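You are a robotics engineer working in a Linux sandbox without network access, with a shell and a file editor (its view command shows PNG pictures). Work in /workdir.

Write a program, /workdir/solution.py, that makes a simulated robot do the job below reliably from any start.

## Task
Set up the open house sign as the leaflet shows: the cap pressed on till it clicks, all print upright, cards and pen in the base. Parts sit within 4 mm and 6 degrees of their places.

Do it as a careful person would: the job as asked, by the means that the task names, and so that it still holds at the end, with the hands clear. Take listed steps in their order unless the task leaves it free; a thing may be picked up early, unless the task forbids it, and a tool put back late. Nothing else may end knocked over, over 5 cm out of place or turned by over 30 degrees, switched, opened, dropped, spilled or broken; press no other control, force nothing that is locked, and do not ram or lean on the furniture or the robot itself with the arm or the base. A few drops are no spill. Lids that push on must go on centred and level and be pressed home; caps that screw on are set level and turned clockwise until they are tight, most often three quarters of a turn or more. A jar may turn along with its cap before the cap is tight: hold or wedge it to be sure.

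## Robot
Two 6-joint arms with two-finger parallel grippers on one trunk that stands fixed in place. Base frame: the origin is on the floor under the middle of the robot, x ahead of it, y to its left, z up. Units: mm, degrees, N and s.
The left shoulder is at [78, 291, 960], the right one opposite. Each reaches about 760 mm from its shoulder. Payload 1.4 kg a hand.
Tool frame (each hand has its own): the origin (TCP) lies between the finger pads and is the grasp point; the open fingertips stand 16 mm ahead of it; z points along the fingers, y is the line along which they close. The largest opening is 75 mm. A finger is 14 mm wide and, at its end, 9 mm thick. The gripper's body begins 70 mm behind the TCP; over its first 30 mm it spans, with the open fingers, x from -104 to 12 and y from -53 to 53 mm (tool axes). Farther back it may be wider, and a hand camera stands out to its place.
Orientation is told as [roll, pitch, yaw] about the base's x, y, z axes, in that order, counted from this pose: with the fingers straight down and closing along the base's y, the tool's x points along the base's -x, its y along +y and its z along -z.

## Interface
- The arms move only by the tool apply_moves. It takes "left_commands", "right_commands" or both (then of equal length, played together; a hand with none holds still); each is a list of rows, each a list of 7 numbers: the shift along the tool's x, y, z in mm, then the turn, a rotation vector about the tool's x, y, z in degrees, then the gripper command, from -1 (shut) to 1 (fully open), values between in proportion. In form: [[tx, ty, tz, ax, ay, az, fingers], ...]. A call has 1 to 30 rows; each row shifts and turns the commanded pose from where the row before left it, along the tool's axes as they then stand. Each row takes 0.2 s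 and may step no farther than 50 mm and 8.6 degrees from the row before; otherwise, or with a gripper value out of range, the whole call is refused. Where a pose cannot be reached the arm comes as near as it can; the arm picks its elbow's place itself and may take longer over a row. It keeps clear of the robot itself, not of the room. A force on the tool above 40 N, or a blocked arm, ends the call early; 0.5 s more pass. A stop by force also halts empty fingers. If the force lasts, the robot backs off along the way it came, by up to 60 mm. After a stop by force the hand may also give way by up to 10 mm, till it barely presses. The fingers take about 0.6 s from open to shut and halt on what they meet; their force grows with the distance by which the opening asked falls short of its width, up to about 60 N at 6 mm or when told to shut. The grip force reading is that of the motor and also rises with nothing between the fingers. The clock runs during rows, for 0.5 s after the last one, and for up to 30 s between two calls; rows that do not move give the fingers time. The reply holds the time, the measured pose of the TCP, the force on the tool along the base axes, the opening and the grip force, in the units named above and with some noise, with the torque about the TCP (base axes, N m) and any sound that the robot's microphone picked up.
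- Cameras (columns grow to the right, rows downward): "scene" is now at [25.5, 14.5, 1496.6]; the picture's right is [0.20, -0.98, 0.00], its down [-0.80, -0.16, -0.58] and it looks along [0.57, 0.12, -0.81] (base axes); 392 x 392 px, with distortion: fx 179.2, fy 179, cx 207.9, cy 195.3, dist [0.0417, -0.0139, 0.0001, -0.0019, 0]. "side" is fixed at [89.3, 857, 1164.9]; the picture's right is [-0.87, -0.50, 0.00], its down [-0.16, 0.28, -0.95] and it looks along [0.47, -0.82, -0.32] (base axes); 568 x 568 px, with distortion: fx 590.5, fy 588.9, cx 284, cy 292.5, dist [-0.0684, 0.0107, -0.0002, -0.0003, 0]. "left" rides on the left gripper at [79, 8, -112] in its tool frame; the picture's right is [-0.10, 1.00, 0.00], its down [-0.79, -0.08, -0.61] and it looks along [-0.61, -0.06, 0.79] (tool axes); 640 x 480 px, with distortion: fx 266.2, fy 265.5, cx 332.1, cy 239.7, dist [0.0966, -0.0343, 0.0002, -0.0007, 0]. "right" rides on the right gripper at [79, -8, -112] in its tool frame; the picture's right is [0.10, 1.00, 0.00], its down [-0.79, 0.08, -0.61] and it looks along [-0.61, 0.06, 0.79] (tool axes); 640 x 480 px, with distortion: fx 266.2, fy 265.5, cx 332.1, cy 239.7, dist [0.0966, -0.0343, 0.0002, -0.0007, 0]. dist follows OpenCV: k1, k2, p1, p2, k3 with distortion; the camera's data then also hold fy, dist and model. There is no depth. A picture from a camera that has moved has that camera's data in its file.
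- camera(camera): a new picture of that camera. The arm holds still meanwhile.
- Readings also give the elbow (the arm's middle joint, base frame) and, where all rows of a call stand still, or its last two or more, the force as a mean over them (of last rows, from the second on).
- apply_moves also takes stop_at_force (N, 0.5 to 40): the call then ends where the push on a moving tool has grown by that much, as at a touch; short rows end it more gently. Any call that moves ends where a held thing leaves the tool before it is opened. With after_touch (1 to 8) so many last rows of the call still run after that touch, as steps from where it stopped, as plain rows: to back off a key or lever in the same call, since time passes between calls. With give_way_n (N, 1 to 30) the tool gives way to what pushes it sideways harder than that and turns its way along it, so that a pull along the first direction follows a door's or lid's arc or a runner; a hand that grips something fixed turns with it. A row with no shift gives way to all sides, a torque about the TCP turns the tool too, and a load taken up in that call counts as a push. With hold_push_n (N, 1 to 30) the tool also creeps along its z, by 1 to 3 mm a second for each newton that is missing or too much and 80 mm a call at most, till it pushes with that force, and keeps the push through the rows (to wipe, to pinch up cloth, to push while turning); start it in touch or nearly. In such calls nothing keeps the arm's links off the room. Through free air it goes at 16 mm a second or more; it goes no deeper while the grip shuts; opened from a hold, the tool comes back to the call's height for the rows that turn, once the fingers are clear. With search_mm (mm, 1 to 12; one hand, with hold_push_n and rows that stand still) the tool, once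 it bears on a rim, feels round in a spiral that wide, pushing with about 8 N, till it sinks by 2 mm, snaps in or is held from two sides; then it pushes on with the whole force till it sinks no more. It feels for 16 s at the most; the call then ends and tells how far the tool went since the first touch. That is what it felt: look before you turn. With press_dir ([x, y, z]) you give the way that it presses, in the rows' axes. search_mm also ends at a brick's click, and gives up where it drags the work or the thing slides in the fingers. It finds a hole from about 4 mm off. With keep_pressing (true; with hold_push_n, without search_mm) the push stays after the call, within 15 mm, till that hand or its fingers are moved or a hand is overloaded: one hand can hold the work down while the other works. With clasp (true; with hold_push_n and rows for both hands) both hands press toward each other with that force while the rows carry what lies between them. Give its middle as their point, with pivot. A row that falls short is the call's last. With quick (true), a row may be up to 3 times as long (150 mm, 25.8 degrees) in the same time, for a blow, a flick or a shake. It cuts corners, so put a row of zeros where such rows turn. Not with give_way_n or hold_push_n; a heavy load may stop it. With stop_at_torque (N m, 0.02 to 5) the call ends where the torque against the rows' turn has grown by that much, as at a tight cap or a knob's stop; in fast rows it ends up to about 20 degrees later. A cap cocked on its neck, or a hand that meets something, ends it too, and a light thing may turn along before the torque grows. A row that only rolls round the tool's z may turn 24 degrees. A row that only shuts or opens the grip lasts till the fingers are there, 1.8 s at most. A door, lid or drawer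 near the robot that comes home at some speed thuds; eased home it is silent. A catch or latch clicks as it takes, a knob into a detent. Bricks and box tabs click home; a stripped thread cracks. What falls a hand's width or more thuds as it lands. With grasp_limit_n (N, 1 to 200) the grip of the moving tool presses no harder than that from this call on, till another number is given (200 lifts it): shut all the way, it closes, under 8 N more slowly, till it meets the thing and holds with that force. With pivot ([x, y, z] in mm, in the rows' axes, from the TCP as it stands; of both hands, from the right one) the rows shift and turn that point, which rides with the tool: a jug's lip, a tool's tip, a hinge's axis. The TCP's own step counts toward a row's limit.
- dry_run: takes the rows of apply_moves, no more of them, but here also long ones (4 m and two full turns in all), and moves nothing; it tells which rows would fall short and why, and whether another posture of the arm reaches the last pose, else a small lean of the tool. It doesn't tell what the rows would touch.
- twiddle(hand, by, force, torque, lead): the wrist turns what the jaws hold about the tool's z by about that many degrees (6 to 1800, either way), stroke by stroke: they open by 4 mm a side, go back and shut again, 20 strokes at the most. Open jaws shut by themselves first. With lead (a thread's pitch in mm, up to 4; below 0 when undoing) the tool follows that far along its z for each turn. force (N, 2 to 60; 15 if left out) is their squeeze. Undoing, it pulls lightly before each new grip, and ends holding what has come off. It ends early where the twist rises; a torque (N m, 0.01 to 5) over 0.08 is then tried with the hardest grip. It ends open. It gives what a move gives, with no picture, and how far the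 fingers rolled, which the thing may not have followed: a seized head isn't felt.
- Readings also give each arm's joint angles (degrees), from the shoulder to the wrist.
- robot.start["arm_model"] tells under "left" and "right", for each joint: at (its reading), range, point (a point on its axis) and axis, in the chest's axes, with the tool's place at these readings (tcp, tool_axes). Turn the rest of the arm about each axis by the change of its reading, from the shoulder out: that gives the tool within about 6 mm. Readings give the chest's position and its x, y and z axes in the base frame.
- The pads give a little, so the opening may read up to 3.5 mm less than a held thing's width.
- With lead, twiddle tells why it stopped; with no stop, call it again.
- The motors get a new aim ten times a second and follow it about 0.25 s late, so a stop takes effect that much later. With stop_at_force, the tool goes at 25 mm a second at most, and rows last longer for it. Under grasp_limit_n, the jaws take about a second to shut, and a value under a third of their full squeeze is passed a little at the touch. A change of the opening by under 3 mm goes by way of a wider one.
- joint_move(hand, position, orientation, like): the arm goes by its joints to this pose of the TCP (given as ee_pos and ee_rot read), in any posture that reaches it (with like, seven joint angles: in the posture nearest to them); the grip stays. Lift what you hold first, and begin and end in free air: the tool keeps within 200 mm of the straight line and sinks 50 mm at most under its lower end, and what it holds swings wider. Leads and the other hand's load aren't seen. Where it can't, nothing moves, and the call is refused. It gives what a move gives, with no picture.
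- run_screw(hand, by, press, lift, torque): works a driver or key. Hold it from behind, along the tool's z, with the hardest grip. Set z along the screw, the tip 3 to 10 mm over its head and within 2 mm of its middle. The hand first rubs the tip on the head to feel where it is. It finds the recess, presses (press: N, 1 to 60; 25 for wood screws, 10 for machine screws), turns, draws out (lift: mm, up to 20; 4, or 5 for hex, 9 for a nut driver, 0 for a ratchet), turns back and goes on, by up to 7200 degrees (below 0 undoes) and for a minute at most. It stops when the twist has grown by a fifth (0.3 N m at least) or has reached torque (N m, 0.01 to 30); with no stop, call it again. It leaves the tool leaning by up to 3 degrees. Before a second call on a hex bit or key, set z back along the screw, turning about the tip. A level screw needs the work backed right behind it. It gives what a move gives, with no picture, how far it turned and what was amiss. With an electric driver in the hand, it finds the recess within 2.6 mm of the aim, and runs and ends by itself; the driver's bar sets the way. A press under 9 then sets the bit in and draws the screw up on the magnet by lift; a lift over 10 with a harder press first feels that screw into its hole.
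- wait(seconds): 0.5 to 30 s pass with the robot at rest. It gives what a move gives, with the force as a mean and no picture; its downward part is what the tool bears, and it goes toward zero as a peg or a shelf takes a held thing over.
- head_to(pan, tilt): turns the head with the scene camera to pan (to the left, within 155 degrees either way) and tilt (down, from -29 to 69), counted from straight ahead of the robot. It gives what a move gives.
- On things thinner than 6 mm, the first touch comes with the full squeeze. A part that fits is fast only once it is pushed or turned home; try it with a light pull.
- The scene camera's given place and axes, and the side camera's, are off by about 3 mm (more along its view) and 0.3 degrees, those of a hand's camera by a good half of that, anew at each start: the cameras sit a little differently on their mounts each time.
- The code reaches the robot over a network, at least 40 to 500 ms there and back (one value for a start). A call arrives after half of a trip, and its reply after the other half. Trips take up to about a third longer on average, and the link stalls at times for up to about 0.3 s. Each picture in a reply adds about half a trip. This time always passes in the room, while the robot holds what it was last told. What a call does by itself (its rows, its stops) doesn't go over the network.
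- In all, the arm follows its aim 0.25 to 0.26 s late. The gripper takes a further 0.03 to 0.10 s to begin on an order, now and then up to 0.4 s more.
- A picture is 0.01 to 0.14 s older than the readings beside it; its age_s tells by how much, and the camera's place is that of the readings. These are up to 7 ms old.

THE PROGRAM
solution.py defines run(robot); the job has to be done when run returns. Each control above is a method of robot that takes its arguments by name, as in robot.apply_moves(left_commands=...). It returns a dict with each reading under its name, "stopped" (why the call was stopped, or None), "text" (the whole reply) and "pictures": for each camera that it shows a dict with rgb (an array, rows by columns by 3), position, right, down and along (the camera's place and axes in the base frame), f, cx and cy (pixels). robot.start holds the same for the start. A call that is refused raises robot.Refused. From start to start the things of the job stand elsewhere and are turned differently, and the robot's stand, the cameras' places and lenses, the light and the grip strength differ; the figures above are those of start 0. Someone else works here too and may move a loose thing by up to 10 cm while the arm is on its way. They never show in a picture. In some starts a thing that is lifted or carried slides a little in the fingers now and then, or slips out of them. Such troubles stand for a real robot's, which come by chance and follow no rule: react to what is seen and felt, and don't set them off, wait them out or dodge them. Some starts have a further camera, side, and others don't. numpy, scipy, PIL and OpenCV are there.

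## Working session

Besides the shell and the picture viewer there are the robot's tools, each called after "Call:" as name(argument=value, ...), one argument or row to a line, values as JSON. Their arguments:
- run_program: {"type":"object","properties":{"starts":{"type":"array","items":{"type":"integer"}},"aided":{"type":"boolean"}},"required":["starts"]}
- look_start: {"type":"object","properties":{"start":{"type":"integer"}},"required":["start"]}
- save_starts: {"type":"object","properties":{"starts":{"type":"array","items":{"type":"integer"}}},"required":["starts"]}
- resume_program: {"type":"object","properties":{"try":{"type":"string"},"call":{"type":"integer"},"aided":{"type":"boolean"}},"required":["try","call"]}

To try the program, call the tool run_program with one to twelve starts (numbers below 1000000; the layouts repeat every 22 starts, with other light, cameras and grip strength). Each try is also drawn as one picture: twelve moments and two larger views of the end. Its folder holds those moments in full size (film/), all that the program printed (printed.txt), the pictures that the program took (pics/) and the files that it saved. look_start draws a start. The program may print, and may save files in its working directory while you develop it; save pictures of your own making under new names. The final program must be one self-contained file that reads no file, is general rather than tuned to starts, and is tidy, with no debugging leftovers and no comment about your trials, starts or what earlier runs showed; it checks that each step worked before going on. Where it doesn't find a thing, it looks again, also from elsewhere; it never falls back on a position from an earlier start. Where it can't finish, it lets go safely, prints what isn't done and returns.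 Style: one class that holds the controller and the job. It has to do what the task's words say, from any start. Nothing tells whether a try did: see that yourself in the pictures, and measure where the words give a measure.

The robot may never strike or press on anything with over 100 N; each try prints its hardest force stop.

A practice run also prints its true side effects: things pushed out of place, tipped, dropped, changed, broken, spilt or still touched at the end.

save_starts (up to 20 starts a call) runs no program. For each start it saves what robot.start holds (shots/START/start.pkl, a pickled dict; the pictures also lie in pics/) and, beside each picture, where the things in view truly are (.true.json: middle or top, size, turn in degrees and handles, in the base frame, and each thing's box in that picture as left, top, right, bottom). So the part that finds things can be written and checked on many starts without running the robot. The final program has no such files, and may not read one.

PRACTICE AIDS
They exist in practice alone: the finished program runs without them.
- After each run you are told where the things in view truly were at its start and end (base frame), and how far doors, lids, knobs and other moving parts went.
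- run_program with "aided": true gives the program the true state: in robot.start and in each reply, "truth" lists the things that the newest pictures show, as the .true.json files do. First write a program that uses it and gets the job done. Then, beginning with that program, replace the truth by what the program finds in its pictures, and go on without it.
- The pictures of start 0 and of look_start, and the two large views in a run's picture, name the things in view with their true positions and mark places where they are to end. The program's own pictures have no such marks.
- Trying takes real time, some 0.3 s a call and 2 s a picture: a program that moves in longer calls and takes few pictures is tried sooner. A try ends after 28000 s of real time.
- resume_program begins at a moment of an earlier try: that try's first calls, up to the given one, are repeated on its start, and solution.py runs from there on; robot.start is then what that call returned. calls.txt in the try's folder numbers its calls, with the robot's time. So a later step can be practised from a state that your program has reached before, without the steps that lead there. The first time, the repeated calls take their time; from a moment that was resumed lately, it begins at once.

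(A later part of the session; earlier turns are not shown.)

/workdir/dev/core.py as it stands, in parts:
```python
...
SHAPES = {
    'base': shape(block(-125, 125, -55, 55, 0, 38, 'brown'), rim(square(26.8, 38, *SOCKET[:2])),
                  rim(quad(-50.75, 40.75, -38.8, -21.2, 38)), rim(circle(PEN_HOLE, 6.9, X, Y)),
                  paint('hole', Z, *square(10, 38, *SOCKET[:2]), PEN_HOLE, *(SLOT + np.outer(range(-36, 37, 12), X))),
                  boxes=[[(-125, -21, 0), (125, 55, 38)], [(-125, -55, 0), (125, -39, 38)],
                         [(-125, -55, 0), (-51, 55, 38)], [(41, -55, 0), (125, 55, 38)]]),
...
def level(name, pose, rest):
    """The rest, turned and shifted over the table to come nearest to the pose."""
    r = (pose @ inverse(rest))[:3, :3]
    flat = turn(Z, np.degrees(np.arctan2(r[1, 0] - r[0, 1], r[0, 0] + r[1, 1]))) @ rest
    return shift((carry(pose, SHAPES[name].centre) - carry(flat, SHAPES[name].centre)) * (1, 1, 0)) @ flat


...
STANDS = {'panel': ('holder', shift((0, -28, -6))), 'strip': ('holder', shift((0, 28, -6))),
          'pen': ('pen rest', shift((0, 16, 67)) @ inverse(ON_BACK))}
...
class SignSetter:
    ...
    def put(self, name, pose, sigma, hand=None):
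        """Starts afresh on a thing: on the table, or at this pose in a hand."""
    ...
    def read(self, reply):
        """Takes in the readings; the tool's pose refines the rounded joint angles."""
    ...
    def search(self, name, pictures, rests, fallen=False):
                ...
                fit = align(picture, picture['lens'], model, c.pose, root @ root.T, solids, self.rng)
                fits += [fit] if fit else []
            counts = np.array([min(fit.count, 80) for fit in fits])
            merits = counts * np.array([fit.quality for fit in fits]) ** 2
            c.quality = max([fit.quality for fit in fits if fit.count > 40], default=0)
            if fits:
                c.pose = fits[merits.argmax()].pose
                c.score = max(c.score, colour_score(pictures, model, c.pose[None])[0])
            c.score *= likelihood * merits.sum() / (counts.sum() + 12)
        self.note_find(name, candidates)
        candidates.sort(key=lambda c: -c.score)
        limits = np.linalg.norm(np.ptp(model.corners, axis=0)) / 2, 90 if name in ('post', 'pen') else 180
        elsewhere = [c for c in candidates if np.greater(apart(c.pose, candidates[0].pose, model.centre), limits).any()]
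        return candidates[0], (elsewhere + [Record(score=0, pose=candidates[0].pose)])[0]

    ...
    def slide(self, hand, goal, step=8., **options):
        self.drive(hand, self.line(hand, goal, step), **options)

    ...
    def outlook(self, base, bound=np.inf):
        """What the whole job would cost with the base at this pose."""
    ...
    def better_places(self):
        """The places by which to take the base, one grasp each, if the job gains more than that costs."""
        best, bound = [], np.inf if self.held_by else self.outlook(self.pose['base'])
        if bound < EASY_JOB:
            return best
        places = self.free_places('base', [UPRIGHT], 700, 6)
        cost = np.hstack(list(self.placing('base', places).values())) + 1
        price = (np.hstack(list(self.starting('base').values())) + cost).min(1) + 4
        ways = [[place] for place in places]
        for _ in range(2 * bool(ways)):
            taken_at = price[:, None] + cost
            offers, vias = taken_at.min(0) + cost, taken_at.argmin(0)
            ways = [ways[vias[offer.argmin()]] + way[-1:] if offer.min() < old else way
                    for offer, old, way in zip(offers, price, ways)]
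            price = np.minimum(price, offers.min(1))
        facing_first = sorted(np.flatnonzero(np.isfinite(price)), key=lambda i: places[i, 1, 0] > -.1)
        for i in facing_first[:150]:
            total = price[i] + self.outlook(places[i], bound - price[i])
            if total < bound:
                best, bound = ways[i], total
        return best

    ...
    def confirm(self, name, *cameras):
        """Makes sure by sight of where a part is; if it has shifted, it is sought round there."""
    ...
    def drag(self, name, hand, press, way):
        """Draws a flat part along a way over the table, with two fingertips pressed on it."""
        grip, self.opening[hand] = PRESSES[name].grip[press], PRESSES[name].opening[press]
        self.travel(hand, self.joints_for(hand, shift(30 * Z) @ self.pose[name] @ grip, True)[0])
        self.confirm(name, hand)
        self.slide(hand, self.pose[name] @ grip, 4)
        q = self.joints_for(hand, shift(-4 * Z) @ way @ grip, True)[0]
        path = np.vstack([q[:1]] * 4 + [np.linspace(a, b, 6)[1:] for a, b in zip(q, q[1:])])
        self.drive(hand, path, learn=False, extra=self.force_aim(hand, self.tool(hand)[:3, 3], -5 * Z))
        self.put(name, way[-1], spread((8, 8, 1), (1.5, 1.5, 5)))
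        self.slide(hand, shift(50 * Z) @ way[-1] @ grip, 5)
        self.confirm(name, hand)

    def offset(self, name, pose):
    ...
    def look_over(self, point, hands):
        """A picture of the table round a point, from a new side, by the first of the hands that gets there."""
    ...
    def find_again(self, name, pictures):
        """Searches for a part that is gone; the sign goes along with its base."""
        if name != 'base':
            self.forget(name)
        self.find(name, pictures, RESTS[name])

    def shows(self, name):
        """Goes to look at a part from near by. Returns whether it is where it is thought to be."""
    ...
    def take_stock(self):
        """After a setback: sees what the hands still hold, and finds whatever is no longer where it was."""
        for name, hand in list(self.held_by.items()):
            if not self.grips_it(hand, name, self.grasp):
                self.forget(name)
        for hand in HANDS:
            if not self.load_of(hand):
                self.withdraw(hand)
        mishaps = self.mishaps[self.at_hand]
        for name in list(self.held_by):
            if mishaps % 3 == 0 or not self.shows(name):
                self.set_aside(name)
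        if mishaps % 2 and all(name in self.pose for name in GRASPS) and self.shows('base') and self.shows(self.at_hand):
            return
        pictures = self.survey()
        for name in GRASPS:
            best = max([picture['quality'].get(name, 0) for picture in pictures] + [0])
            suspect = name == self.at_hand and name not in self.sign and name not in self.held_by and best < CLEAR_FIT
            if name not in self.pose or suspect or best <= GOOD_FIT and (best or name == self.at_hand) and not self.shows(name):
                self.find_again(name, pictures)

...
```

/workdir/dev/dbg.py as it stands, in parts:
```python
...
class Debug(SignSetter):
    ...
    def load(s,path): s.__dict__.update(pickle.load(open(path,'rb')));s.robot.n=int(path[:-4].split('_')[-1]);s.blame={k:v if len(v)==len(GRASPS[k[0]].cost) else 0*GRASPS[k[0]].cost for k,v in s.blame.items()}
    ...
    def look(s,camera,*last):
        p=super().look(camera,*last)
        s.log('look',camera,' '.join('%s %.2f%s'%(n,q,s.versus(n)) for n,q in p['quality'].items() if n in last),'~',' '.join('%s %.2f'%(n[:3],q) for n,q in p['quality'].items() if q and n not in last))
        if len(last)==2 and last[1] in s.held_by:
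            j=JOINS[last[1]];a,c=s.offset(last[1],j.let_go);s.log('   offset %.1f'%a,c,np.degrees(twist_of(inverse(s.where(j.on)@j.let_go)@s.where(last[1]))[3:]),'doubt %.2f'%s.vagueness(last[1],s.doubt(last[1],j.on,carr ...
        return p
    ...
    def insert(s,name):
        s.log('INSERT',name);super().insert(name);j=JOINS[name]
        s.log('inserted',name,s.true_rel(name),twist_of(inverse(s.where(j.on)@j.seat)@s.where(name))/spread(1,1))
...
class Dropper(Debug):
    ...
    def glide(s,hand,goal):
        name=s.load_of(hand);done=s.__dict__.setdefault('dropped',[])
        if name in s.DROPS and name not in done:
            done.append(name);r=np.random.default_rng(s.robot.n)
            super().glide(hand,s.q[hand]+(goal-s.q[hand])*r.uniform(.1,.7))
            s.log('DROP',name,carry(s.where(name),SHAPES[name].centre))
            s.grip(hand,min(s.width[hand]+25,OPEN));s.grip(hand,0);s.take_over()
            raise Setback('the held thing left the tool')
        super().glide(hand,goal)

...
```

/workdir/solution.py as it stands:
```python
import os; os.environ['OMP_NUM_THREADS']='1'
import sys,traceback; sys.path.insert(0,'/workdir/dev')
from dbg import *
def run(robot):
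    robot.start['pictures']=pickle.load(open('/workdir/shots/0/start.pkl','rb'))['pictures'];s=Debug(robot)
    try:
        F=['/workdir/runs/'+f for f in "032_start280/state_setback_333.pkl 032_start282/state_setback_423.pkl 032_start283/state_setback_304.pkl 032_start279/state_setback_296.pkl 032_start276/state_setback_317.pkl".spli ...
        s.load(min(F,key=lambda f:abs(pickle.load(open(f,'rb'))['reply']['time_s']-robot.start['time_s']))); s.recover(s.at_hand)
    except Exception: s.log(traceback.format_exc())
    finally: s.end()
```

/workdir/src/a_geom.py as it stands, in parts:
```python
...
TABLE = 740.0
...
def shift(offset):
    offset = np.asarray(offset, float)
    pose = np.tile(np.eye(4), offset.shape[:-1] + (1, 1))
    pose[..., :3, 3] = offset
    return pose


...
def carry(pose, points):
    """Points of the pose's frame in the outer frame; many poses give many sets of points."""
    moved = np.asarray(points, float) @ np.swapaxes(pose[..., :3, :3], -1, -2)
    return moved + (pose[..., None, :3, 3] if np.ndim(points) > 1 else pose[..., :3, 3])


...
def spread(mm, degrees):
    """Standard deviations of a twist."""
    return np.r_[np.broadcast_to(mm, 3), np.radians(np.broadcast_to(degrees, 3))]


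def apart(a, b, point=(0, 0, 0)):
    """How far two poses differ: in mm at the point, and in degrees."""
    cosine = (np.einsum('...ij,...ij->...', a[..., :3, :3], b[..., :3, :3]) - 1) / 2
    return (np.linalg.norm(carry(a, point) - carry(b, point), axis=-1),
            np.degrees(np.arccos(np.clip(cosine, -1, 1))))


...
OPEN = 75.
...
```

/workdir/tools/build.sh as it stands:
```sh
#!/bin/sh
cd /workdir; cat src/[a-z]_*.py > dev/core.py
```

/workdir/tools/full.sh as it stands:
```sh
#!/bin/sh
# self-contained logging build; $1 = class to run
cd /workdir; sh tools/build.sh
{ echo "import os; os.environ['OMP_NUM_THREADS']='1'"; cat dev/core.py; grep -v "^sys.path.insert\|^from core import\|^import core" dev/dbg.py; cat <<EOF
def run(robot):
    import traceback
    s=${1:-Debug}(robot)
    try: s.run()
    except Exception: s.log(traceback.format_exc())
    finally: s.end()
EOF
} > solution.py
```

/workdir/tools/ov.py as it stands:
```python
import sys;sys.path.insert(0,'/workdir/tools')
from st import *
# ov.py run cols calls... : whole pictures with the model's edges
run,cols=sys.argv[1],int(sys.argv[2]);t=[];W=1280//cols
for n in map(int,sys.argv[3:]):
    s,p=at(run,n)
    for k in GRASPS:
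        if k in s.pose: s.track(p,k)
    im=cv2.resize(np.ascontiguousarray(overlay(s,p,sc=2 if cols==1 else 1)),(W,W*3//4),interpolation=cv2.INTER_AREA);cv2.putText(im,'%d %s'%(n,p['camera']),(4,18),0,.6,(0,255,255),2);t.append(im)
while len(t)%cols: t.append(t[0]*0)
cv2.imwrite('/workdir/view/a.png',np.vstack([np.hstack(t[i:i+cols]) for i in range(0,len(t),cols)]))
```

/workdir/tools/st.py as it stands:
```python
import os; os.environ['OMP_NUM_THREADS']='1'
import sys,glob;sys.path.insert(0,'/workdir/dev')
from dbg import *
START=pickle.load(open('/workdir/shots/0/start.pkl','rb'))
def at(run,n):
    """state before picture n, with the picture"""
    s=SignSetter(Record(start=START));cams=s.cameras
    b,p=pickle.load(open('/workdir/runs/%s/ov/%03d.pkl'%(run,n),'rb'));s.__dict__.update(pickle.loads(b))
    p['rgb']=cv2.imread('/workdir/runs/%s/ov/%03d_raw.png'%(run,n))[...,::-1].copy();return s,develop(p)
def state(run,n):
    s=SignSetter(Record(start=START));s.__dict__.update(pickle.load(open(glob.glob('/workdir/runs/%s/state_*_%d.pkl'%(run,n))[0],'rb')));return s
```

```bash
cd /workdir; d=$(ls -d runs/*_start280 | tail -1); grep -av "look\|SAVED\|watch" $d/log.txt | cut -c1-200 | head -70
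```

```text
[336] grip left 71.6 -> 72.0 0.0
[337] grip right 12.0 -> 12.1 0.1
[366] find panel 0.18p(560,23,-39) 0.15(580,17,-42) 0.10(624,-7,-130) 0.09p(526,-16,-37) 0.08p(615,-15,-133) 0.07p(566,9,54) 0.07(515,-17,-46) 0.06(572,7,53)
[371] find panel 0.20p(561,23,-40) 0.18(570,18,-40) 0.10p(514,-13,-40) 0.08(608,-3,-130) 0.08p(591,-3,-137) 0.07p(575,21,50) 0.06(589,3,57) 0.05(506,-19,-38)
[373] find panel 0.20p(561,23,-39) 0.17(571,17,-39) 0.08(600,-1,-116) 0.07p(518,-15,-39) 0.06(485,-12,-43) 0.06p(600,1,-129) 0.05(590,11,-135) 0.05p(591,3,-137)
[377] find panel 0.22p(562,24,-39) 0.20(572,17,-39) 0.08p(507,0,-39) 0.07(579,-33,-5) 0.07p(593,-3,-131) 0.06(609,2,-124) 0.06(581,19,50) 0.06(507,-19,-38)
[377] tracked panel 0.68 0.66 0.00 0.00 0.74 0.78 0.62 0.49 0.65 0.79 0.94
[377] DRAG panel left 24 [562.2  24.1 743.6] -40 -> [372.1  16.4 743.6] -79
[377] route left False None 0.0s
[391] SETBACK panel it is not where it was ['bring', 'bring', 'drag', 'drag', 'confirm']
[392] grip left 72.0 -> 71.9 0.1
[393] grip right 75.0 -> 74.8 0.0
[403] TAKE panel left 33
[408] SETBACK panel it is not where it was ['bring', 'bring', 'take', 'take', 'confirm']
[409] grip left 47.6 -> 48.2 0.1
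[410] grip right 75.0 -> 74.8 0.1
[438] find panel 0.25p(456,10,-22) 0.15(459,11,-21) 0.11p(187,343,92) 0.09(182,326,89) 0.06p(367,-9,-109) 0.06(356,0,-115) 0.05p(382,46,-111) 0.05(397,50,-111)
[443] find panel 0.26p(456,10,-22) 0.14p(193,334,90) 0.14(459,11,-21) 0.11(182,331,90) 0.07(490,-51,-108) 0.05p(376,44,-108) 0.04(391,56,-109) 0.02(174,346,8)
[443] tracked panel 0.97 0.84 0.61 0.60 0.61 0.64 0.69 0.77 0.70
[443] TAKE panel left 20
[455] settle left 1 miss [ 0.2  0.2 -0.3 -0.  -0.1  0.3]
[457] grip left 0 -> 19.0 59.5
[459] in hand [-0.5  1.7  3.   0.9  0.5 -0.1] width 19.0 lag [ 0.4 -3.  -0.6  0.8  1.   0.5]
[462] TAKE panel right 3
[462] route right False None 0.0s
[462] route right False None 0.0s
[462] SETBACK panel no free way ['bring', 'bring', 'take', 'take', 'travel']
[463] grip right 75.0 -> 74.8 0.1
[463] LAY panel [406.1 358.5 740.7] -136
[463] route left True 4 15.3s
[475] grip left 40 -> 39.8 0.0
[522] find panel 0.20(376,394,49) 0.20p(376,396,48) 0.07p(359,389,-42) 0.06(361,391,-40) 0.04(376,409,138) 0.03(400,370,-130) 0.03p(400,369,-130) 0.02p(343,363,139)
[524] find panel 0.18p(376,394,49) 0.18(377,396,49) 0.03(400,370,-130) 0.03p(400,369,-130) 0.03(374,390,127) 0.02(501,635,-173) 0.02(410,397,89) 0.02p(375,389,127)
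[527] find panel 0.19(376,396,49) 0.17p(376,396,48) 0.08(401,373,-130) 0.08p(401,375,-130) 0.07(364,395,-40) 0.06p(365,396,-40) 0.02(340,367,138) 0.01p(415,385,-80)
[532] find panel 0.17(376,396,49) 0.17p(376,396,49) 0.08(401,373,-130) 0.07p(400,371,-129) 0.06(364,395,-40) 0.02(197,125,-145) 0.02(225,107,-108) 0.01p(196,137,-158)
[532] tracked panel 0.59 0.81 1.00 0.68 0.00 0.00 0.00 0.81 0.60 0.70 0.59
[532] TAKE panel left 29
[543] settle left 2 miss [ 0.6  0.3  0.2 -0.1  0.3 -0.6]
[545] grip left 0 -> 19.4 59.0
[547] in hand [-0.5  0.4 -1.1 -1.2 -1.2  2.3] width 19.4 lag [ 0.5 -1.2 -0.6  0.3  0.3  1.2]
[547] route left True 3 4.7s
[552] TAKE panel right 68
[561] settle right 1 miss [-0.2 -0.  -0.3 -0.1 -0.1 -0. ]
[562] grip right 0 -> 19.3 59.1
[563] grip left 36 -> 35.6 0.0
[565] in hand [0.4 0.6 0.8 0.4 0.2 0.3] width 19.3 lag [ 0.3  0.4  0.6 -0.9  0.8  0.4]
[565] INSERT panel
[565] route right True None 0.0s
[574]    offset 34.5 [0.6 0.6 2.3] [-0.3 -0.3  0. ] doubt 0.21
[576]    offset 24.7 [ 1.4 -0.1 -0.3] [-0.4 -0.  -0.1] doubt 0.22
[577]    offset 24.7 [ 1.4 -0.1 -0.4] [-0.3 -0.  -0.1] doubt 0.22
[584] settle right 7 miss [ 0.   0.7 -0.6  0.1  0.4  0.4]
[585]    offset 21.6 [-0.1  0.1  0.4] [-0.8 -0.5 -0.8] doubt 0.18
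[586]    offset 21.1 [-0.4  0.2  0.6] [-2.  -1.  -0.3] doubt 0.59
[589] settle right 3 miss [ 0.7  0.4 -0.5  0.3  0.2  0.5]
[590]    offset 21.5 [-0.2  0.   0.1] [-1.6  0.2 -1.2] doubt 0.27
[591]    offset 21.2 [-0.4  0.   0.1] [-1.7  0.2 -1.4] doubt 0.20
[592] push panel F -1 along 14.5 [-0.2 -0.1 -0.2] [-0.7 -0.  -0.5] lag [ 0.2  1.1 -0.8 -2.4 -1.2 -0.8]
[593] push panel F -1 along 7.2 [-0.1 -0.3 -1. ] [ 0.6 -0.1  0.5] lag [ 0.2  1.  -0.8 -2.1 -0.9 -0.7]
[594] push panel F -1 along 0.8 [ 0.1 -0.1 -0.3] [2.1 0.2 1. ] lag [ 0.1  1.2 -0.8 -2.3 -1.1  0.5]
[595]    offset 0.9 [ 0.1 -0.2 -0.6] [2.5 0.3 0.3] doubt 0.20
[596]    offset 0.9 [ 0.2 -0.2 -0.6] [2.6 0.3 0.3] doubt 0.19
[597] grip right 40 -> 39.9 0.0
[600] inserted panel TRUE [ 1.9  0.1 -3.8] yaw 0 tilt 2 [ 1.  -2.8 -1.4 -2.6 -0.1 -0.2]
[600] DONE panel real 810 sim 1753
[600] END real 810 cpu 331 sim 1753
```

```bash
cd /workdir; sed -n '/^\[377\] DRAG/,/^\[409\]/p' runs/034_start280/log.txt | cut -c1-150; N=$(ls runs/034_start280/ov | grep pkl | sed 's/.pkl//' | awk '$1>377 && $1<409' | tr '\n' ' '); echo $N; python3 tools/ov.py 034_start280 3 $(echo $N | cut -d' ' -f1-9)
```

```text
[377] DRAG panel left 24 [562.2  24.1 743.6] -40 -> [372.1  16.4 743.6] -79
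[377] route left False None 0.0s
[381] look left  ~ pan 0.70 str 0.80 car 0.75 pen 0.74
[382] look scene  ~ bas 0.81 arm 0.24 cap 0.37 pan 0.90 car 0.78
[385] look left panel 0.66[ 4.  1. -2.] ~ bas 0.72 str 0.76
[390] look left panel 0.34[-83.9   6.4  -8.4] ~ car 0.82 pen 1.00
[391] look left panel 0.41[-83.9   6.4  -8.4] ~ car 0.82 pen 1.00
[391] SETBACK panel it is not where it was ['bring', 'bring', 'drag', 'drag', 'confirm']
[391] SAVED setback
[392] grip left 72.0 -> 71.9 0.1
[393] grip right 75.0 -> 74.8 0.0
[396] watch left from [ 50.3 251.1 274.2] doubt 1.48
[397] look left base 0.93[ 2.2 -0.3  0.1] ~ pos 1.00 arm 0.89 cap 0.40 pan 0.52 car 0.78
[400] watch left from [-98.1   7.2 133.9] doubt 12.25
[401] look left panel 0.44[-83.9   6.4  -8.4] ~ bas 0.95 pos 0.89 str 0.67
[402] watch right from [-134.3 -159.4  232.1] doubt 12.36
[403] look right panel 0.61[-70.3 -10.2  -7.5] ~ bas 0.95 pos 0.85 car 0.89
[403] TAKE panel left 33
[405] look left  ~ bas 0.97 pos 0.94 pan 0.36 str 1.00
[407] look left panel 0.42[-70.1 -10.1  -7.4] ~ bas 0.96 str 0.66
[408] look left panel 0.45[-70.2 -10.1  -7.4] ~ bas 0.97 str 0.66
[408] SETBACK panel it is not where it was ['bring', 'bring', 'take', 'take', 'confirm']
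[408] SAVED setback
[409] grip left 47.6 -> 48.2 0.1
381 382 385 390 391 397 401 403 405 407 408
```

View /workdir/view/a.png

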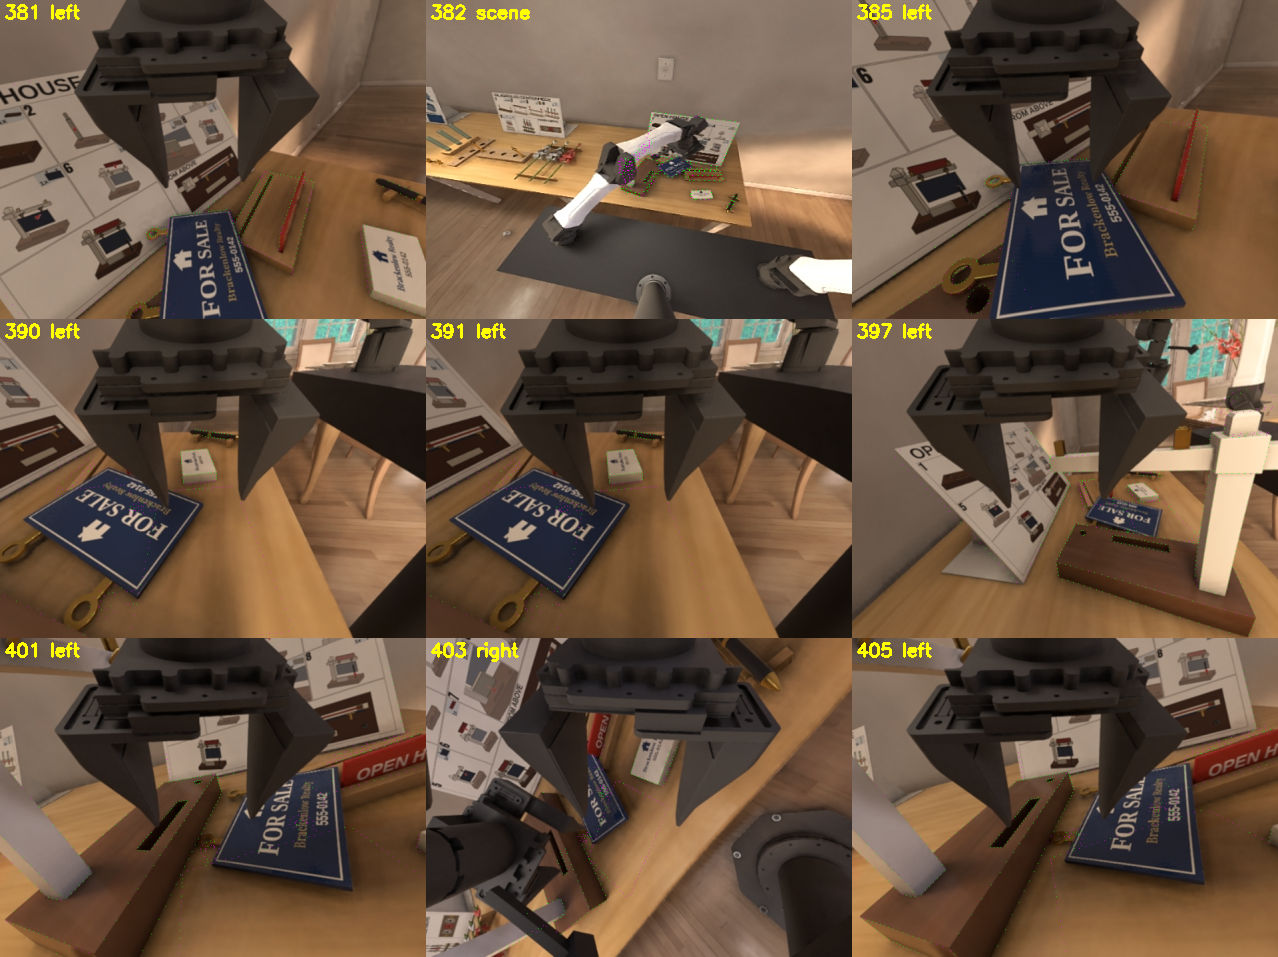

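```bash
cd /workdir; cat > /tmp/e.py <<'EOF'
import sys;sys.path.insert(0,'tools');from ed import sub
sub('g',"""        self.put(name, way[-1], spread((8, 8, 1), (1.5, 1.5, 5)))
        self.slide(hand, shift(50 * Z) @ way[-1] @ grip, 5)
        self.confirm(name, hand)
""","""        self.put(name, way[-1], spread(8, 4))
        self.slide(hand, shift(60 * Z) @ way[-1] @ grip, 5)
        self.opening[hand] = OPEN
        self.find_again(name, [self.look(hand)] + self.look_over(carry(way[-2], SHAPES[name].centre), [hand]))
""")
sub('e',"""            c.score *= likelihood * merits.sum() / (counts.sum() + 12)
""","""            c.score *= likelihood * merits.sum() / (counts.sum() + 12)
            if c.rest is None and any(np.less(apart(level(name, c.pose, shift(TABLE * Z) @ rest), c.pose, model.centre), 4).all()
                                      for rest in rests):
                c.score = 0
""")
sub('f',"""        best, bound = [], np.inf if self.held_by else self.outlook(self.pose['base'])
""","""        standing = not self.held_by and self.pose['base'][2, 2] > np.cos(np.radians(2.5))
        best, bound = [], self.outlook(self.pose['base']) if standing else np.inf
""")
sub('h',"if mishaps % 3 == 0 or not self.shows(name):","if mishaps % (6 if name in STANDS else 3) == 0 or not self.shows(name):")
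s=open('/workdir/dev/dbg.py').read()
s=s.replace("""        if name in s.DROPS and name not in done:
""","""        s.DROPS=['base','cards','pen',('panel','strip')[int(s.robot.start['left_ee_pos'][0]*10)%2]]
        if name in s.DROPS and name not in done and abs(goal-s.q[hand]).max()>12:
""")
open('/workdir/dev/dbg.py','w').write(s)
EOF
python3 /tmp/e.py; sh tools/full.sh Dropper; python3 - <<'EOF'
import pickle
for n in range(22):
    s=pickle.load(open('/workdir/shots/%d/start.pkl'%n,'rb'));print(n,s['left_ee_pos'],end='; ')
EOF
grep -n "def apart" -A8 src/a_geom.py
```

```text
0 [298.5, 157.4, 1014.5]; 1 [197.8, 516.4, 970.7]; 2 [297.7, 304.7, 1021.6]; 3 [301.0, 141.5, 1018.8]; 4 [302.4, 340.5, 1006.3]; 5 [340.5, 245.9, 970.6]; 6 [308.7, 135.2, 1013.1]; 7 [314.2, 243.6, 971.0]; 8 [299.7, 262.3, 970.6]; 9 [304.0, 136.9, 1019.5]; 10 [306.8, 125.9, 998.1]; 11 [313.1, 241.8, 971.1]; 12 [266.4, 455.4, 1019.6]; 13 [322.0, 229.8, 971.0]; 14 [332.5, 219.4, 994.9]; 15 [330.2, 327.9, 971.3]; 16 [245.5, 481.6, 1007.8]; 17 [317.6, 97.0, 973.1]; 18 [303.1, 150.2, 1002.2]; 19 [346.3, 193.3, 971.4]; 20 [342.7, 197.5, 971.3]; 21 [306.4, 254.4, 1004.8]; 91:def apart(a, b, point=(0, 0, 0)):
92-    """How far two poses differ: in mm at the point, and in degrees."""
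93-    cosine = (np.einsum('...ij,...ij->...', a[..., :3, :3], b[..., :3, :3]) - 1) / 2
94-    return (np.linalg.norm(carry(a, point) - carry(b, point), axis=-1),
95-            np.degrees(np.arccos(np.clip(cosine, -1, 1))))
96-
97-
98-# ---------------------------------------------------------------- the arms
99-
```

Call:
run_program(
  starts=[301,302,305,307,298,304],
  aided=true,
)

```text
start 301: the program ran to its end; ended at 1594 s after 651 calls; force stops 0; side effects: none; picture: runs/035_start301/film.png
truly, at the start (base frame, mm): sign base middle [420.0, 218.0, 759.0], turned -146.0 degrees; sign post middle [360.0, 371.0, 753.0], turned -86.0 degrees; sign arm middle [613.0, 539.0, 763.0], turned 39.0 degrees; sign panel middle [550.0, -61.0, 815.0], turned -89.0 degrees; open house strip middle [494.0, -62.0, 767.0], turned -89.0 degrees; business card pack middle [288.0, -6.0, 748.0], turned -66.0 degrees; pen middle [300.0, -113.0, 756.0], turned -69.0 degrees; post cap middle [428.0, 638.0, 758.0], turned 57.0 degrees; pen rest middle [300.0, -113.0, 747.0], turned -69.0 degrees; slotted holder middle [522.0, -61.0, 749.0], turned -89.0 degrees; leaflet middle [686.0, 180.0, 873.0], turned -90.0 degrees
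truly, at the end (base frame, mm): sign base middle [399.0, 230.0, 759.0], turned -162.0 degrees; sign post middle [490.0, 235.0, 873.0], turned -72.0 degrees; sign arm middle [409.0, 213.0, 966.0], turned -162.0 degrees; sign panel middle [378.0, 207.0, 893.0], turned -162.0 degrees; open house strip middle [496.0, -57.0, 779.0], turned -100.0 degrees; business card pack middle [288.0, -6.0, 748.0], turned -66.0 degrees; pen middle [300.0, -113.0, 756.0], turned -69.0 degrees; post cap middle [489.0, 232.0, 1002.0], turned 18.0 degrees; silk gladiolus middle [424.0, 725.0, 776.0], turned -90.0 degrees; silk gladiolus middle [424.0, 800.0, 776.0], turned -90.0 degrees; stem rest middle [416.0, 800.0, 759.0], turned -90.0 degrees
truly, parts that move: chandelier switch turns from -24 (shut) to 24 (open) degrees: 24 at the start, 24 to 24 on the way, 24 at the end
Setback with the post: its place is not to be seen.
Setback with the post: its place is not to be seen.
Setback with the post: it does not go in.
Setback with the base: the held thing left the tool.
Setback with the strip: the held thing left the tool.
Setback with the strip: no way to bring it to its place.
Setback with the strip: no way to bring it to its place.
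Setback with the strip: no way to bring it to its place.
Setback with the strip: no way to bring it to its place.
Setback with the strip: no way to bring it to its place.
Setback with the strip: no way to bring it to its place.
Setback with the strip: no way to bring it to its place.
Setback with the strip: no way to bring it to its place.
Setback with the strip: no way to bring it to its place.
Setback with the strip: no way to bring it to its place.
Setback with the strip: no way to bring it to its place.
Not in place: strip, cards, pen.

start 302: the program ran to its end; ended at 1245 s after 559 calls; force stops 0; side effects: none; picture: runs/035_start302/film.png
truly, at the start (base frame, mm): sign base middle [450.0, 149.0, 759.0], turned -12.0 degrees; sign post middle [486.0, 262.0, 753.0], turned -89.0 degrees; sign arm middle [651.0, 356.0, 763.0], turned -9.0 degrees; sign panel middle [548.0, -128.0, 815.0], turned -80.0 degrees; open house strip middle [493.0, -137.0, 767.0], turned -80.0 degrees; business card pack middle [379.0, -131.0, 748.0], turned -76.0 degrees; pen middle [353.0, -257.0, 756.0], turned -113.0 degrees; post cap middle [394.0, 408.0, 758.0], turned 6.0 degrees; pen rest middle [353.0, -257.0, 747.0], turned -113.0 degrees; silk gladiolus middle [474.0, 575.0, 776.0], turned -90.0 degrees; stem rest middle [466.0, 650.0, 759.0], turned -90.0 degrees; silk gladiolus middle [474.0, 650.0, 776.0], turned -90.0 degrees; silk gladiolus middle [474.0, 725.0, 776.0], turned -90.0 degrees
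truly, at the end (base frame, mm): sign base middle [450.0, 149.0, 759.0], turned -12.0 degrees; sign post middle [368.0, 190.0, 873.0], turned -102.0 degrees; sign arm middle [449.0, 166.0, 966.0], turned -12.0 degrees; sign panel middle [477.0, 157.0, 893.0], turned -12.0 degrees; open house strip middle [482.0, 165.0, 987.0], turned -12.0 degrees; business card pack middle [438.0, 122.0, 789.0], turned -12.0 degrees; pen middle [541.0, 99.0, 812.0], turned -62.0 degrees; post cap middle [370.0, 189.0, 1002.0], turned -13.0 degrees; silk gladiolus middle [474.0, 575.0, 776.0], turned -90.0 degrees; silk gladiolus middle [474.0, 650.0, 776.0], turned -90.0 degrees; stem rest middle [466.0, 650.0, 759.0], turned -90.0 degrees; silk gladiolus middle [474.0, 725.0, 776.0], turned -90.0 degrees; pen rest middle [353.0, -257.0, 747.0], turned -113.0 degrees
truly, parts that move: chandelier switch turns from -24 (shut) to 24 (open) degrees: 24 at the start, 24 to 24 on the way, 24 at the end
Setback with the panel: the held thing left the tool.
Setback with the cards: the held thing left the tool.
Setback with the pen: the held thing left the tool.
The sign is set up.

start 305: the program ran to its end; ended at 1397 s after 492 calls; force stops 0; side effects: none; picture: runs/035_start305/film.png
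truly, at the start (base frame, mm): sign base middle [514.0, 136.0, 759.0], turned -11.0 degrees; sign post middle [515.0, 310.0, 753.0], turned -82.0 degrees; sign arm middle [560.0, 433.0, 763.0], turned 11.0 degrees; sign panel middle [621.0, -65.0, 815.0], turned -77.0 degrees; open house strip middle [566.0, -77.0, 767.0], turned -77.0 degrees; business card pack middle [366.0, -96.0, 748.0], turned -82.0 degrees; pen middle [480.0, -224.0, 756.0], turned -93.0 degrees; post cap middle [460.0, 521.0, 758.0], turned 157.0 degrees; pen rest middle [480.0, -224.0, 747.0], turned -93.0 degrees; slotted holder middle [593.0, -71.0, 749.0], turned -77.0 degrees
truly, at the end (base frame, mm): sign base middle [514.0, 137.0, 759.0], turned -12.0 degrees; sign post middle [431.0, 177.0, 873.0], turned -102.0 degrees; sign arm middle [512.0, 154.0, 966.0], turned -12.0 degrees; sign panel middle [638.0, 25.0, 776.0], turned -51.0 degrees; open house strip middle [566.0, -77.0, 767.0], turned -77.0 degrees; business card pack middle [366.0, -96.0, 748.0], turned -82.0 degrees; pen middle [480.0, -224.0, 756.0], turned -93.0 degrees; post cap middle [433.0, 176.0, 1002.0], turned 78.0 degrees; silk gladiolus middle [524.0, 625.0, 776.0], turned -90.0 degrees; silk gladiolus middle [524.0, 700.0, 776.0], turned -90.0 degrees; stem rest middle [516.0, 700.0, 759.0], turned -90.0 degrees
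Setback with the panel: the held thing left the tool.
Setback with the panel: there is no way to drag it.
Setback with the panel: there is no way to drag it.
Setback with the panel: there is no way to drag it.
Setback with the panel: there is no way to drag it.
Setback with the panel: there is no way to drag it.
Setback with the panel: the panel is not to be found.
Setback with the panel: there is no way to drag it.
Setback with the panel: there is no way to drag it.
Setback with the panel: there is no way to drag it.
Setback with the panel: there is no way to drag it.
Setback with the panel: there is no way to drag it.
Setback with the panel: there is no way to drag it.
Setback with the panel: there is no way to drag it.
Setback with the panel: there is no way to drag it.
Setback with the panel: there is no way to drag it.
Not in place: panel, strip, cards, pen.

start 307: the program ran to its end; ended at 1048 s after 455 calls; force stops 0; side effects: none; picture: runs/035_start307/film.png
truly, at the start (base frame, mm): sign base middle [467.0, 180.0, 759.0], turned 11.0 degrees; sign post middle [485.0, 392.0, 753.0], turned -81.0 degrees; sign arm middle [355.0, 545.0, 763.0], turned -13.0 degrees; sign panel middle [590.0, -35.0, 815.0], turned -111.0 degrees; open house strip middle [538.0, -15.0, 767.0], turned -111.0 degrees; business card pack middle [346.0, 6.0, 748.0], turned -101.0 degrees; pen middle [349.0, -105.0, 756.0], turned -76.0 degrees; post cap middle [268.0, 294.0, 758.0], turned 173.0 degrees; pen rest middle [349.0, -105.0, 747.0], turned -76.0 degrees; slotted holder middle [564.0, -25.0, 749.0], turned -111.0 degrees
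truly, at the end (base frame, mm): sign base middle [466.0, 180.0, 759.0], turned 11.0 degrees; sign post middle [375.0, 186.0, 873.0], turned -169.0 degrees; sign arm middle [458.0, 196.0, 966.0], turned 11.0 degrees; sign panel middle [490.0, 198.0, 893.0], turned 11.0 degrees; open house strip middle [553.0, -6.0, 767.0], turned -101.0 degrees; business card pack middle [346.0, 6.0, 748.0], turned -101.0 degrees; pen middle [349.0, -105.0, 756.0], turned -76.0 degrees; post cap middle [376.0, 187.0, 1002.0], turned -79.0 degrees; silk gladiolus middle [424.0, 725.0, 776.0], turned -90.0 degrees; silk gladiolus middle [424.0, 800.0, 776.0], turned -90.0 degrees; stem rest middle [416.0, 800.0, 759.0], turned -90.0 degrees
truly, parts that move: chandelier switch turns from -24 (shut) to 24 (open) degrees: 24 at the start, 24 to 24 on the way, 24 at the end
Setback with the strip: the way is out of reach.
Setback with the strip: the held thing left the tool.
Setback with the strip: no way to bring it to its place.
Setback with the strip: no way to bring it to its place.
Setback with the strip: no way to bring it to its place.
Setback with the strip: no way to bring it to its place.
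Setback with the strip: no way to bring it to its place.
Setback with the strip: no way to bring it to its place.
Setback with the strip: no way to bring it to its place.
Setback with the strip: no way to bring it to its place.
Setback with the strip: no way to bring it to its place.
Setback with the strip: no way to bring it to its place.
Setback with the strip: no way to bring it to its place.
Setback with the strip: no way to bring it to its place.
Setback with the strip: no way to bring it to its place.
Setback with the strip: no way to bring it to its place.
Not in place: strip, cards, pen.

start 298: the program ran to its end; ended at 3076 s after 1025 calls; force stops 0; side effects: none; picture: runs/035_start298/film.png
truly, at the start (base frame, mm): sign base middle [537.0, 47.0, 759.0], turned -89.0 degrees; sign post middle [516.0, 229.0, 753.0], turned -87.0 degrees; sign arm middle [579.0, 341.0, 763.0], turned -8.0 degrees; sign panel middle [648.0, -232.0, 815.0], turned -111.0 degrees; open house strip middle [596.0, -212.0, 767.0], turned -111.0 degrees; business card pack middle [404.0, -168.0, 748.0], turned -113.0 degrees; pen middle [458.0, -288.0, 756.0], turned -110.0 degrees; post cap middle [366.0, 373.0, 758.0], turned -111.0 degrees; pen rest middle [458.0, -288.0, 747.0], turned -110.0 degrees
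truly, at the end (base frame, mm): sign base middle [466.0, 33.0, 759.0], turned -27.0 degrees; sign post middle [397.0, 92.0, 873.0], turned -117.0 degrees; sign arm middle [469.0, 49.0, 966.0], turned -27.0 degrees; sign panel middle [496.0, 32.0, 893.0], turned -27.0 degrees; open house strip middle [501.0, 40.0, 987.0], turned 153.0 degrees; business card pack middle [424.0, 344.0, 765.0], turned 1.0 degrees; pen middle [458.0, -288.0, 756.0], turned -110.0 degrees; post cap middle [399.0, 91.0, 1002.0], turned 153.0 degrees; silk gladiolus middle [524.0, 525.0, 776.0], turned -90.0 degrees; silk gladiolus middle [524.0, 600.0, 776.0], turned -90.0 degrees; stem rest middle [516.0, 600.0, 759.0], turned -90.0 degrees; silk gladiolus middle [524.0, 675.0, 776.0], turned -90.0 degrees; pen rest middle [458.0, -288.0, 747.0], turned -110.0 degrees
truly, parts that move: chandelier switch turns from -24 (shut) to 24 (open) degrees: 24 at the start, 24 to 24 on the way, 24 at the end
Setback with the base: the held thing left the tool.
Setback with the base: stopped in row 23 (left hand): the held thing left the tool; the commanded pose is now the measured one.
Setback with the strip: the held thing left the tool.
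Setback with the strip: stopped in row 1 (right hand): the held thing left the tool; the commanded pose is now the measured one.
Setback with the strip: the grip missed.
Setback with the strip: no free way.
Setback with the strip: no free way.
Setback with the strip: no free way.
Setback with the strip: no free way.
Setback with the strip: no free way.
Setback with the strip: no free way.
Setback with the strip: no free way.
Setback with the strip: no free way.
Setback with the strip: no free way.
Setback with the cards: the held thing left the tool.
Setback with the cards: it does not go in.
Not in place: cards, pen.

start 304: the program ran to its end; ended at 2892 s after 971 calls; force stops 0; side effects: none; picture: runs/035_start304/film.png
truly, at the start (base frame, mm): sign base middle [556.0, 99.0, 759.0], turned 141.0 degrees; sign post middle [571.0, 276.0, 753.0], turned -84.0 degrees; sign arm middle [491.0, 367.0, 763.0], turned 6.0 degrees; sign panel middle [696.0, -213.0, 815.0], turned -108.0 degrees; open house strip middle [643.0, -196.0, 767.0], turned -108.0 degrees; business card pack middle [483.0, -90.0, 748.0], turned -65.0 degrees; pen middle [484.0, -266.0, 756.0], turned -116.0 degrees; post cap middle [475.0, 474.0, 758.0], turned 134.0 degrees; pen rest middle [484.0, -266.0, 747.0], turned -116.0 degrees; silk gladiolus middle [574.0, 575.0, 776.0], turned -90.0 degrees; stem rest middle [566.0, 650.0, 759.0], turned -90.0 degrees; silk gladiolus middle [574.0, 650.0, 776.0], turned -90.0 degrees
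truly, at the end (base frame, mm): sign base middle [524.0, 70.0, 759.0], turned -39.0 degrees; sign post middle [470.0, 142.0, 873.0], turned -129.0 degrees; sign arm middle [531.0, 85.0, 966.0], turned -39.0 degrees; sign panel middle [553.0, 62.0, 893.0], turned -39.0 degrees; open house strip middle [561.0, 68.0, 987.0], turned -39.0 degrees; business card pack middle [502.0, 50.0, 789.0], turned -39.0 degrees; pen middle [436.0, -224.0, 746.0], turned -76.0 degrees; post cap middle [471.0, 141.0, 1002.0], turned 51.0 degrees; silk gladiolus middle [574.0, 575.0, 776.0], turned -90.0 degrees; pen rest middle [482.0, -274.0, 747.0], turned -103.0 degrees; stem rest middle [566.0, 650.0, 759.0], turned -90.0 degrees; silk gladiolus middle [574.0, 650.0, 776.0], turned -90.0 degrees
Setback with the base: the held thing left the tool.
Setback with the base: stopped in row 1 (left hand): the held thing left the tool; the commanded pose is now the measured one.
Setback with the base: stopped in row 1 (left hand): the held thing left the tool; the commanded pose is now the measured one.
Setback with the panel: the held thing left the tool.
Setback with the panel: the panel is not to be found.
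Setback with the panel: the grip missed.
Setback with the strip: the way is out of reach.
Setback with the strip: it is not where it was.
Setback with the cards: the held thing left the tool.
Setback with the pen: the held thing left the tool.
Setback with the pen: no way to bring it to its place.
Setback with the pen: no way to bring it to its place.
Setback with the pen: no way to bring it to its place.
Setback with the pen: no way to bring it to its place.
Setback with the pen: no way to bring it to its place.
Setback with the pen: no way to bring it to its place.
Not in place: pen.
```

```bash
cd /workdir; sh tools/full.sh; for d in runs/035_*; do echo == $d; grep -a "DROP\|DRAG\|dragged\|SETBACK\|END\|Error" $d/log.txt | sed "s/\['work.*//; s/\['take_st.*//" | cut -c1-120; done
```

```text
== runs/035_start298
[34] DROP base [510.3  69.9 806.4]
[36] SETBACK base the held thing left the tool 
[69] SETBACK base stopped in row 23 (left hand): the held thing left the tool; the commanded pose is now the measured on
[338] DROP strip [ 602.3 -201.   823.8]
[340] SETBACK strip the held thing left the tool 
[363] DRAG strip right 12 [ 564.5 -175.1  742. ] 72 -> [ 542.8 -179.2  742. ] 68
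[375] dragged [ 554.7 -177.   741.7] 69
[375] DRAG strip right 2 [ 554.7 -177.   742. ] 69 -> [ 544.8 -179.4  742. ] 58
[384] dragged [ 548.2 -181.5  741.7] 66
[384] DRAG strip right 2 [ 548.2 -181.5  742. ] 66 -> [ 539.4 -178.2  742. ] 67
[393] dragged [ 547.1 -181.2  741.7] 66
[393] DRAG strip right 2 [ 547.1 -181.2  742. ] 66 -> [ 536.1 -186.3  742. ] 61
[402] dragged [ 543.1 -182.6  741.7] 64
[415] SETBACK strip stopped in row 1 (right hand): the held thing left the tool; the commanded pose is now the measured 
[435] DRAG strip right 2 [ 552.2 -184.8  742. ] 65 -> [ 537.9 -187.   742. ] 70
[445] dragged [ 550.6 -186.5  741.7] 66
[445] DRAG strip right 2 [ 550.6 -186.5  742. ] 66 -> [ 535.2 -199.   742. ] 68
[454] dragged [ 543.6 -189.7  741.6] 66
[454] DRAG strip right 2 [ 543.6 -189.7  742. ] 66 -> [ 542.8 -181.5  742. ] 64
[463] dragged [ 543.8 -189.8  741.4] 67
[463] DRAG strip right 12 [ 543.8 -189.8  742. ] 67 -> [ 535.  -200.8  742. ] 65
[474] dragged [ 543.6 -190.4  741.5] 67
[474] DRAG strip right 12 [ 543.6 -190.4  742. ] 67 -> [ 536.7 -184.7  742. ] 62
[485] dragged [ 542.4 -188.   741.7] 66
[485] DRAG strip right 2 [ 542.4 -188.   742. ] 66 -> [ 541.3 -182.8  742. ] 58
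[494] dragged [ 541.6 -188.7  741.7] 65
[516] SETBACK strip the grip missed 
[536] SETBACK strip no free way 
[549] SETBACK strip no free way 
[556] SETBACK strip no free way 
[570] SETBACK strip no free way 
[577] SETBACK strip no free way 
[593] SETBACK strip no free way 
[600] SETBACK strip no free way 
[647] SETBACK strip no free way 
[657] SETBACK strip no free way 
[685] DRAG strip left 9 [676.8 318.4 742. ] -50 -> [626.9 321.6 742. ] -39
[694] dragged [637.3 320.7 742.6] -43
[694] DRAG strip left 9 [637.3 320.7 742. ] -43 -> [625.3 323.1 742. ] -28
[704] dragged [638.6 327.8 742.5] -37
[809] DROP cards [ 416.4 -150.3  808.9]
[811] SETBACK cards the held thing left the tool 
[1011] SETBACK cards it does not go in 
[1025] END real 3905 cpu 1721 sim 3076
== runs/035_start301
[44] SETBACK post its place is not to be seen 
[61] SETBACK post its place is not to be seen 
[153] SETBACK post it does not go in 
[186] DROP base [392.5 235.4 787.7]
[188] SETBACK base the held thing left the tool 
[470] DROP strip [496.8 -53.9 824.5]
[472] SETBACK strip the held thing left the tool 
[494] SETBACK strip no way to bring it to its place 
[522] SETBACK strip no way to bring it to its place 
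[528] SETBACK strip no way to bring it to its place 
[552] SETBACK strip no way to bring it to its place 
[559] SETBACK strip no way to bring it to its place 
[584] SETBACK strip no way to bring it to its place 
[590] SETBACK strip no way to bring it to its place 
[614] SETBACK strip no way to bring it to its place 
[620] SETBACK strip no way to bring it to its place 
[641] SETBACK strip no way to bring it to its place 
[648] SETBACK strip no way to bring it to its place 
[651] END real 1673 cpu 372 sim 1594
== runs/035_start302
[194] DROP panel [554.8 -74.  866.2]
[196] SETBACK panel the held thing left the tool 
[346] DROP cards [432.8 -67.  827. ]
[348] SETBACK cards the held thing left the tool 
[440] DROP pen [ 460.8 -157.3  829.1]
[442] SETBACK pen the held thing left the tool 
[559] END real 1349 cpu 285 sim 1245
== runs/035_start304
[36] DROP base [540.   93.1 806.2]
[38] SETBACK base the held thing left the tool 
[75] SETBACK base stopped in row 1 (left hand): the held thing left the tool; the commanded pose is now the measured one
[135] SETBACK base stopped in row 1 (left hand): the held thing left the tool; the commanded pose is now the measured on
[337] DROP panel [ 620.6 -178.4  917.5]
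[339] SETBACK panel the held thing left the tool 
[393] SETBACK panel the panel is not to be found 
[446] DRAG panel right 35 [646.8 -80.5 743.6] -131 -> [ 553.1 -158.3  743.6] -133
[462] dragged [650.  -90.7 768.9] -129
[462] DRAG panel right 35 [650.  -90.7 743.6] -129 -> [ 515.6 -121.1  743.6] -120
[505] dragged [622.6 -84.1 791.3] -97
[516] SETBACK panel the grip missed 
[549] DRAG panel right 11 [ 582.5 -110.6  743.6] -68 -> [ 537.6 -157.9  743.6] -128
[568] dragged [ 593.6 -113.   767.8] -43
[568] DRAG panel right 24 [ 593.6 -113.   743.6] -43 -> [ 540.4 -164.4  743.6] 49
[584] dragged [ 558.8 -127.9  742.5] 9
[584] DRAG panel right 11 [ 558.8 -127.9  743.6] 9 -> [ 468.4 -170.3  743.6] 4
[598] dragged [ 485.7 -171.4  743.6] -5
[650] SETBACK strip the way is out of reach 
[661] SETBACK strip it is not where it was 
[771] DROP cards [425.4 -46.5 840.4]
[773] SETBACK cards the held thing left the tool 
[869] DROP pen [ 448.6 -218.   875.5]
[871] SETBACK pen the held thing left the tool 
[893] SETBACK pen no way to bring it to its place 
[914] SETBACK pen no way to bring it to its place 
[921] SETBACK pen no way to bring it to its place 
[941] SETBACK pen no way to bring it to its place 
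[947] SETBACK pen no way to bring it to its place 
[968] SETBACK pen no way to bring it to its place 
[971] END real 2834 cpu 936 sim 2892
== runs/035_start305
[192] DROP panel [589.4 -29.5 878.3]
[194] SETBACK panel the held thing left the tool 
[224] SETBACK panel there is no way to drag it 
[246] SETBACK panel there is no way to drag it 
[253] SETBACK panel there is no way to drag it 
[274] SETBACK panel there is no way to drag it 
[281] SETBACK panel there is no way to drag it 
[339] SETBACK panel the panel is not to be found 
[361] SETBACK panel there is no way to drag it 
[393] SETBACK panel there is no way to drag it 
[399] SETBACK panel there is no way to drag it 
[421] SETBACK panel there is no way to drag it 
[429] SETBACK panel there is no way to drag it 
[451] SETBACK panel there is no way to drag it 
[457] SETBACK panel there is no way to drag it 
[481] SETBACK panel there is no way to drag it 
[488] SETBACK panel there is no way to drag it 
[492] END real 1479 cpu 416 sim 1397
== runs/035_start307
[238] SETBACK strip the way is out of reach 
[245] DROP strip [549.3  -5.6 806. ]
[248] SETBACK strip the held thing left the tool 
[270] SETBACK strip no way to bring it to its place 
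[280] SETBACK strip no way to bring it to its place 
[301] SETBACK strip no way to bring it to its place 
[307] SETBACK strip no way to bring it to its place 
[330] SETBACK strip no way to bring it to its place 
[336] SETBACK strip no way to bring it to its place 
[358] SETBACK strip no way to bring it to its place 
[364] SETBACK strip no way to bring it to its place 
[387] SETBACK strip no way to bring it to its place 
[393] SETBACK strip no way to bring it to its place 
[416] SETBACK strip no way to bring it to its place 
[422] SETBACK strip no way to bring it to its place 
[445] SETBACK strip no way to bring it to its place 
[451] SETBACK strip no way to bring it to its place 
[455] END real 1132 cpu 239 sim 1048
```

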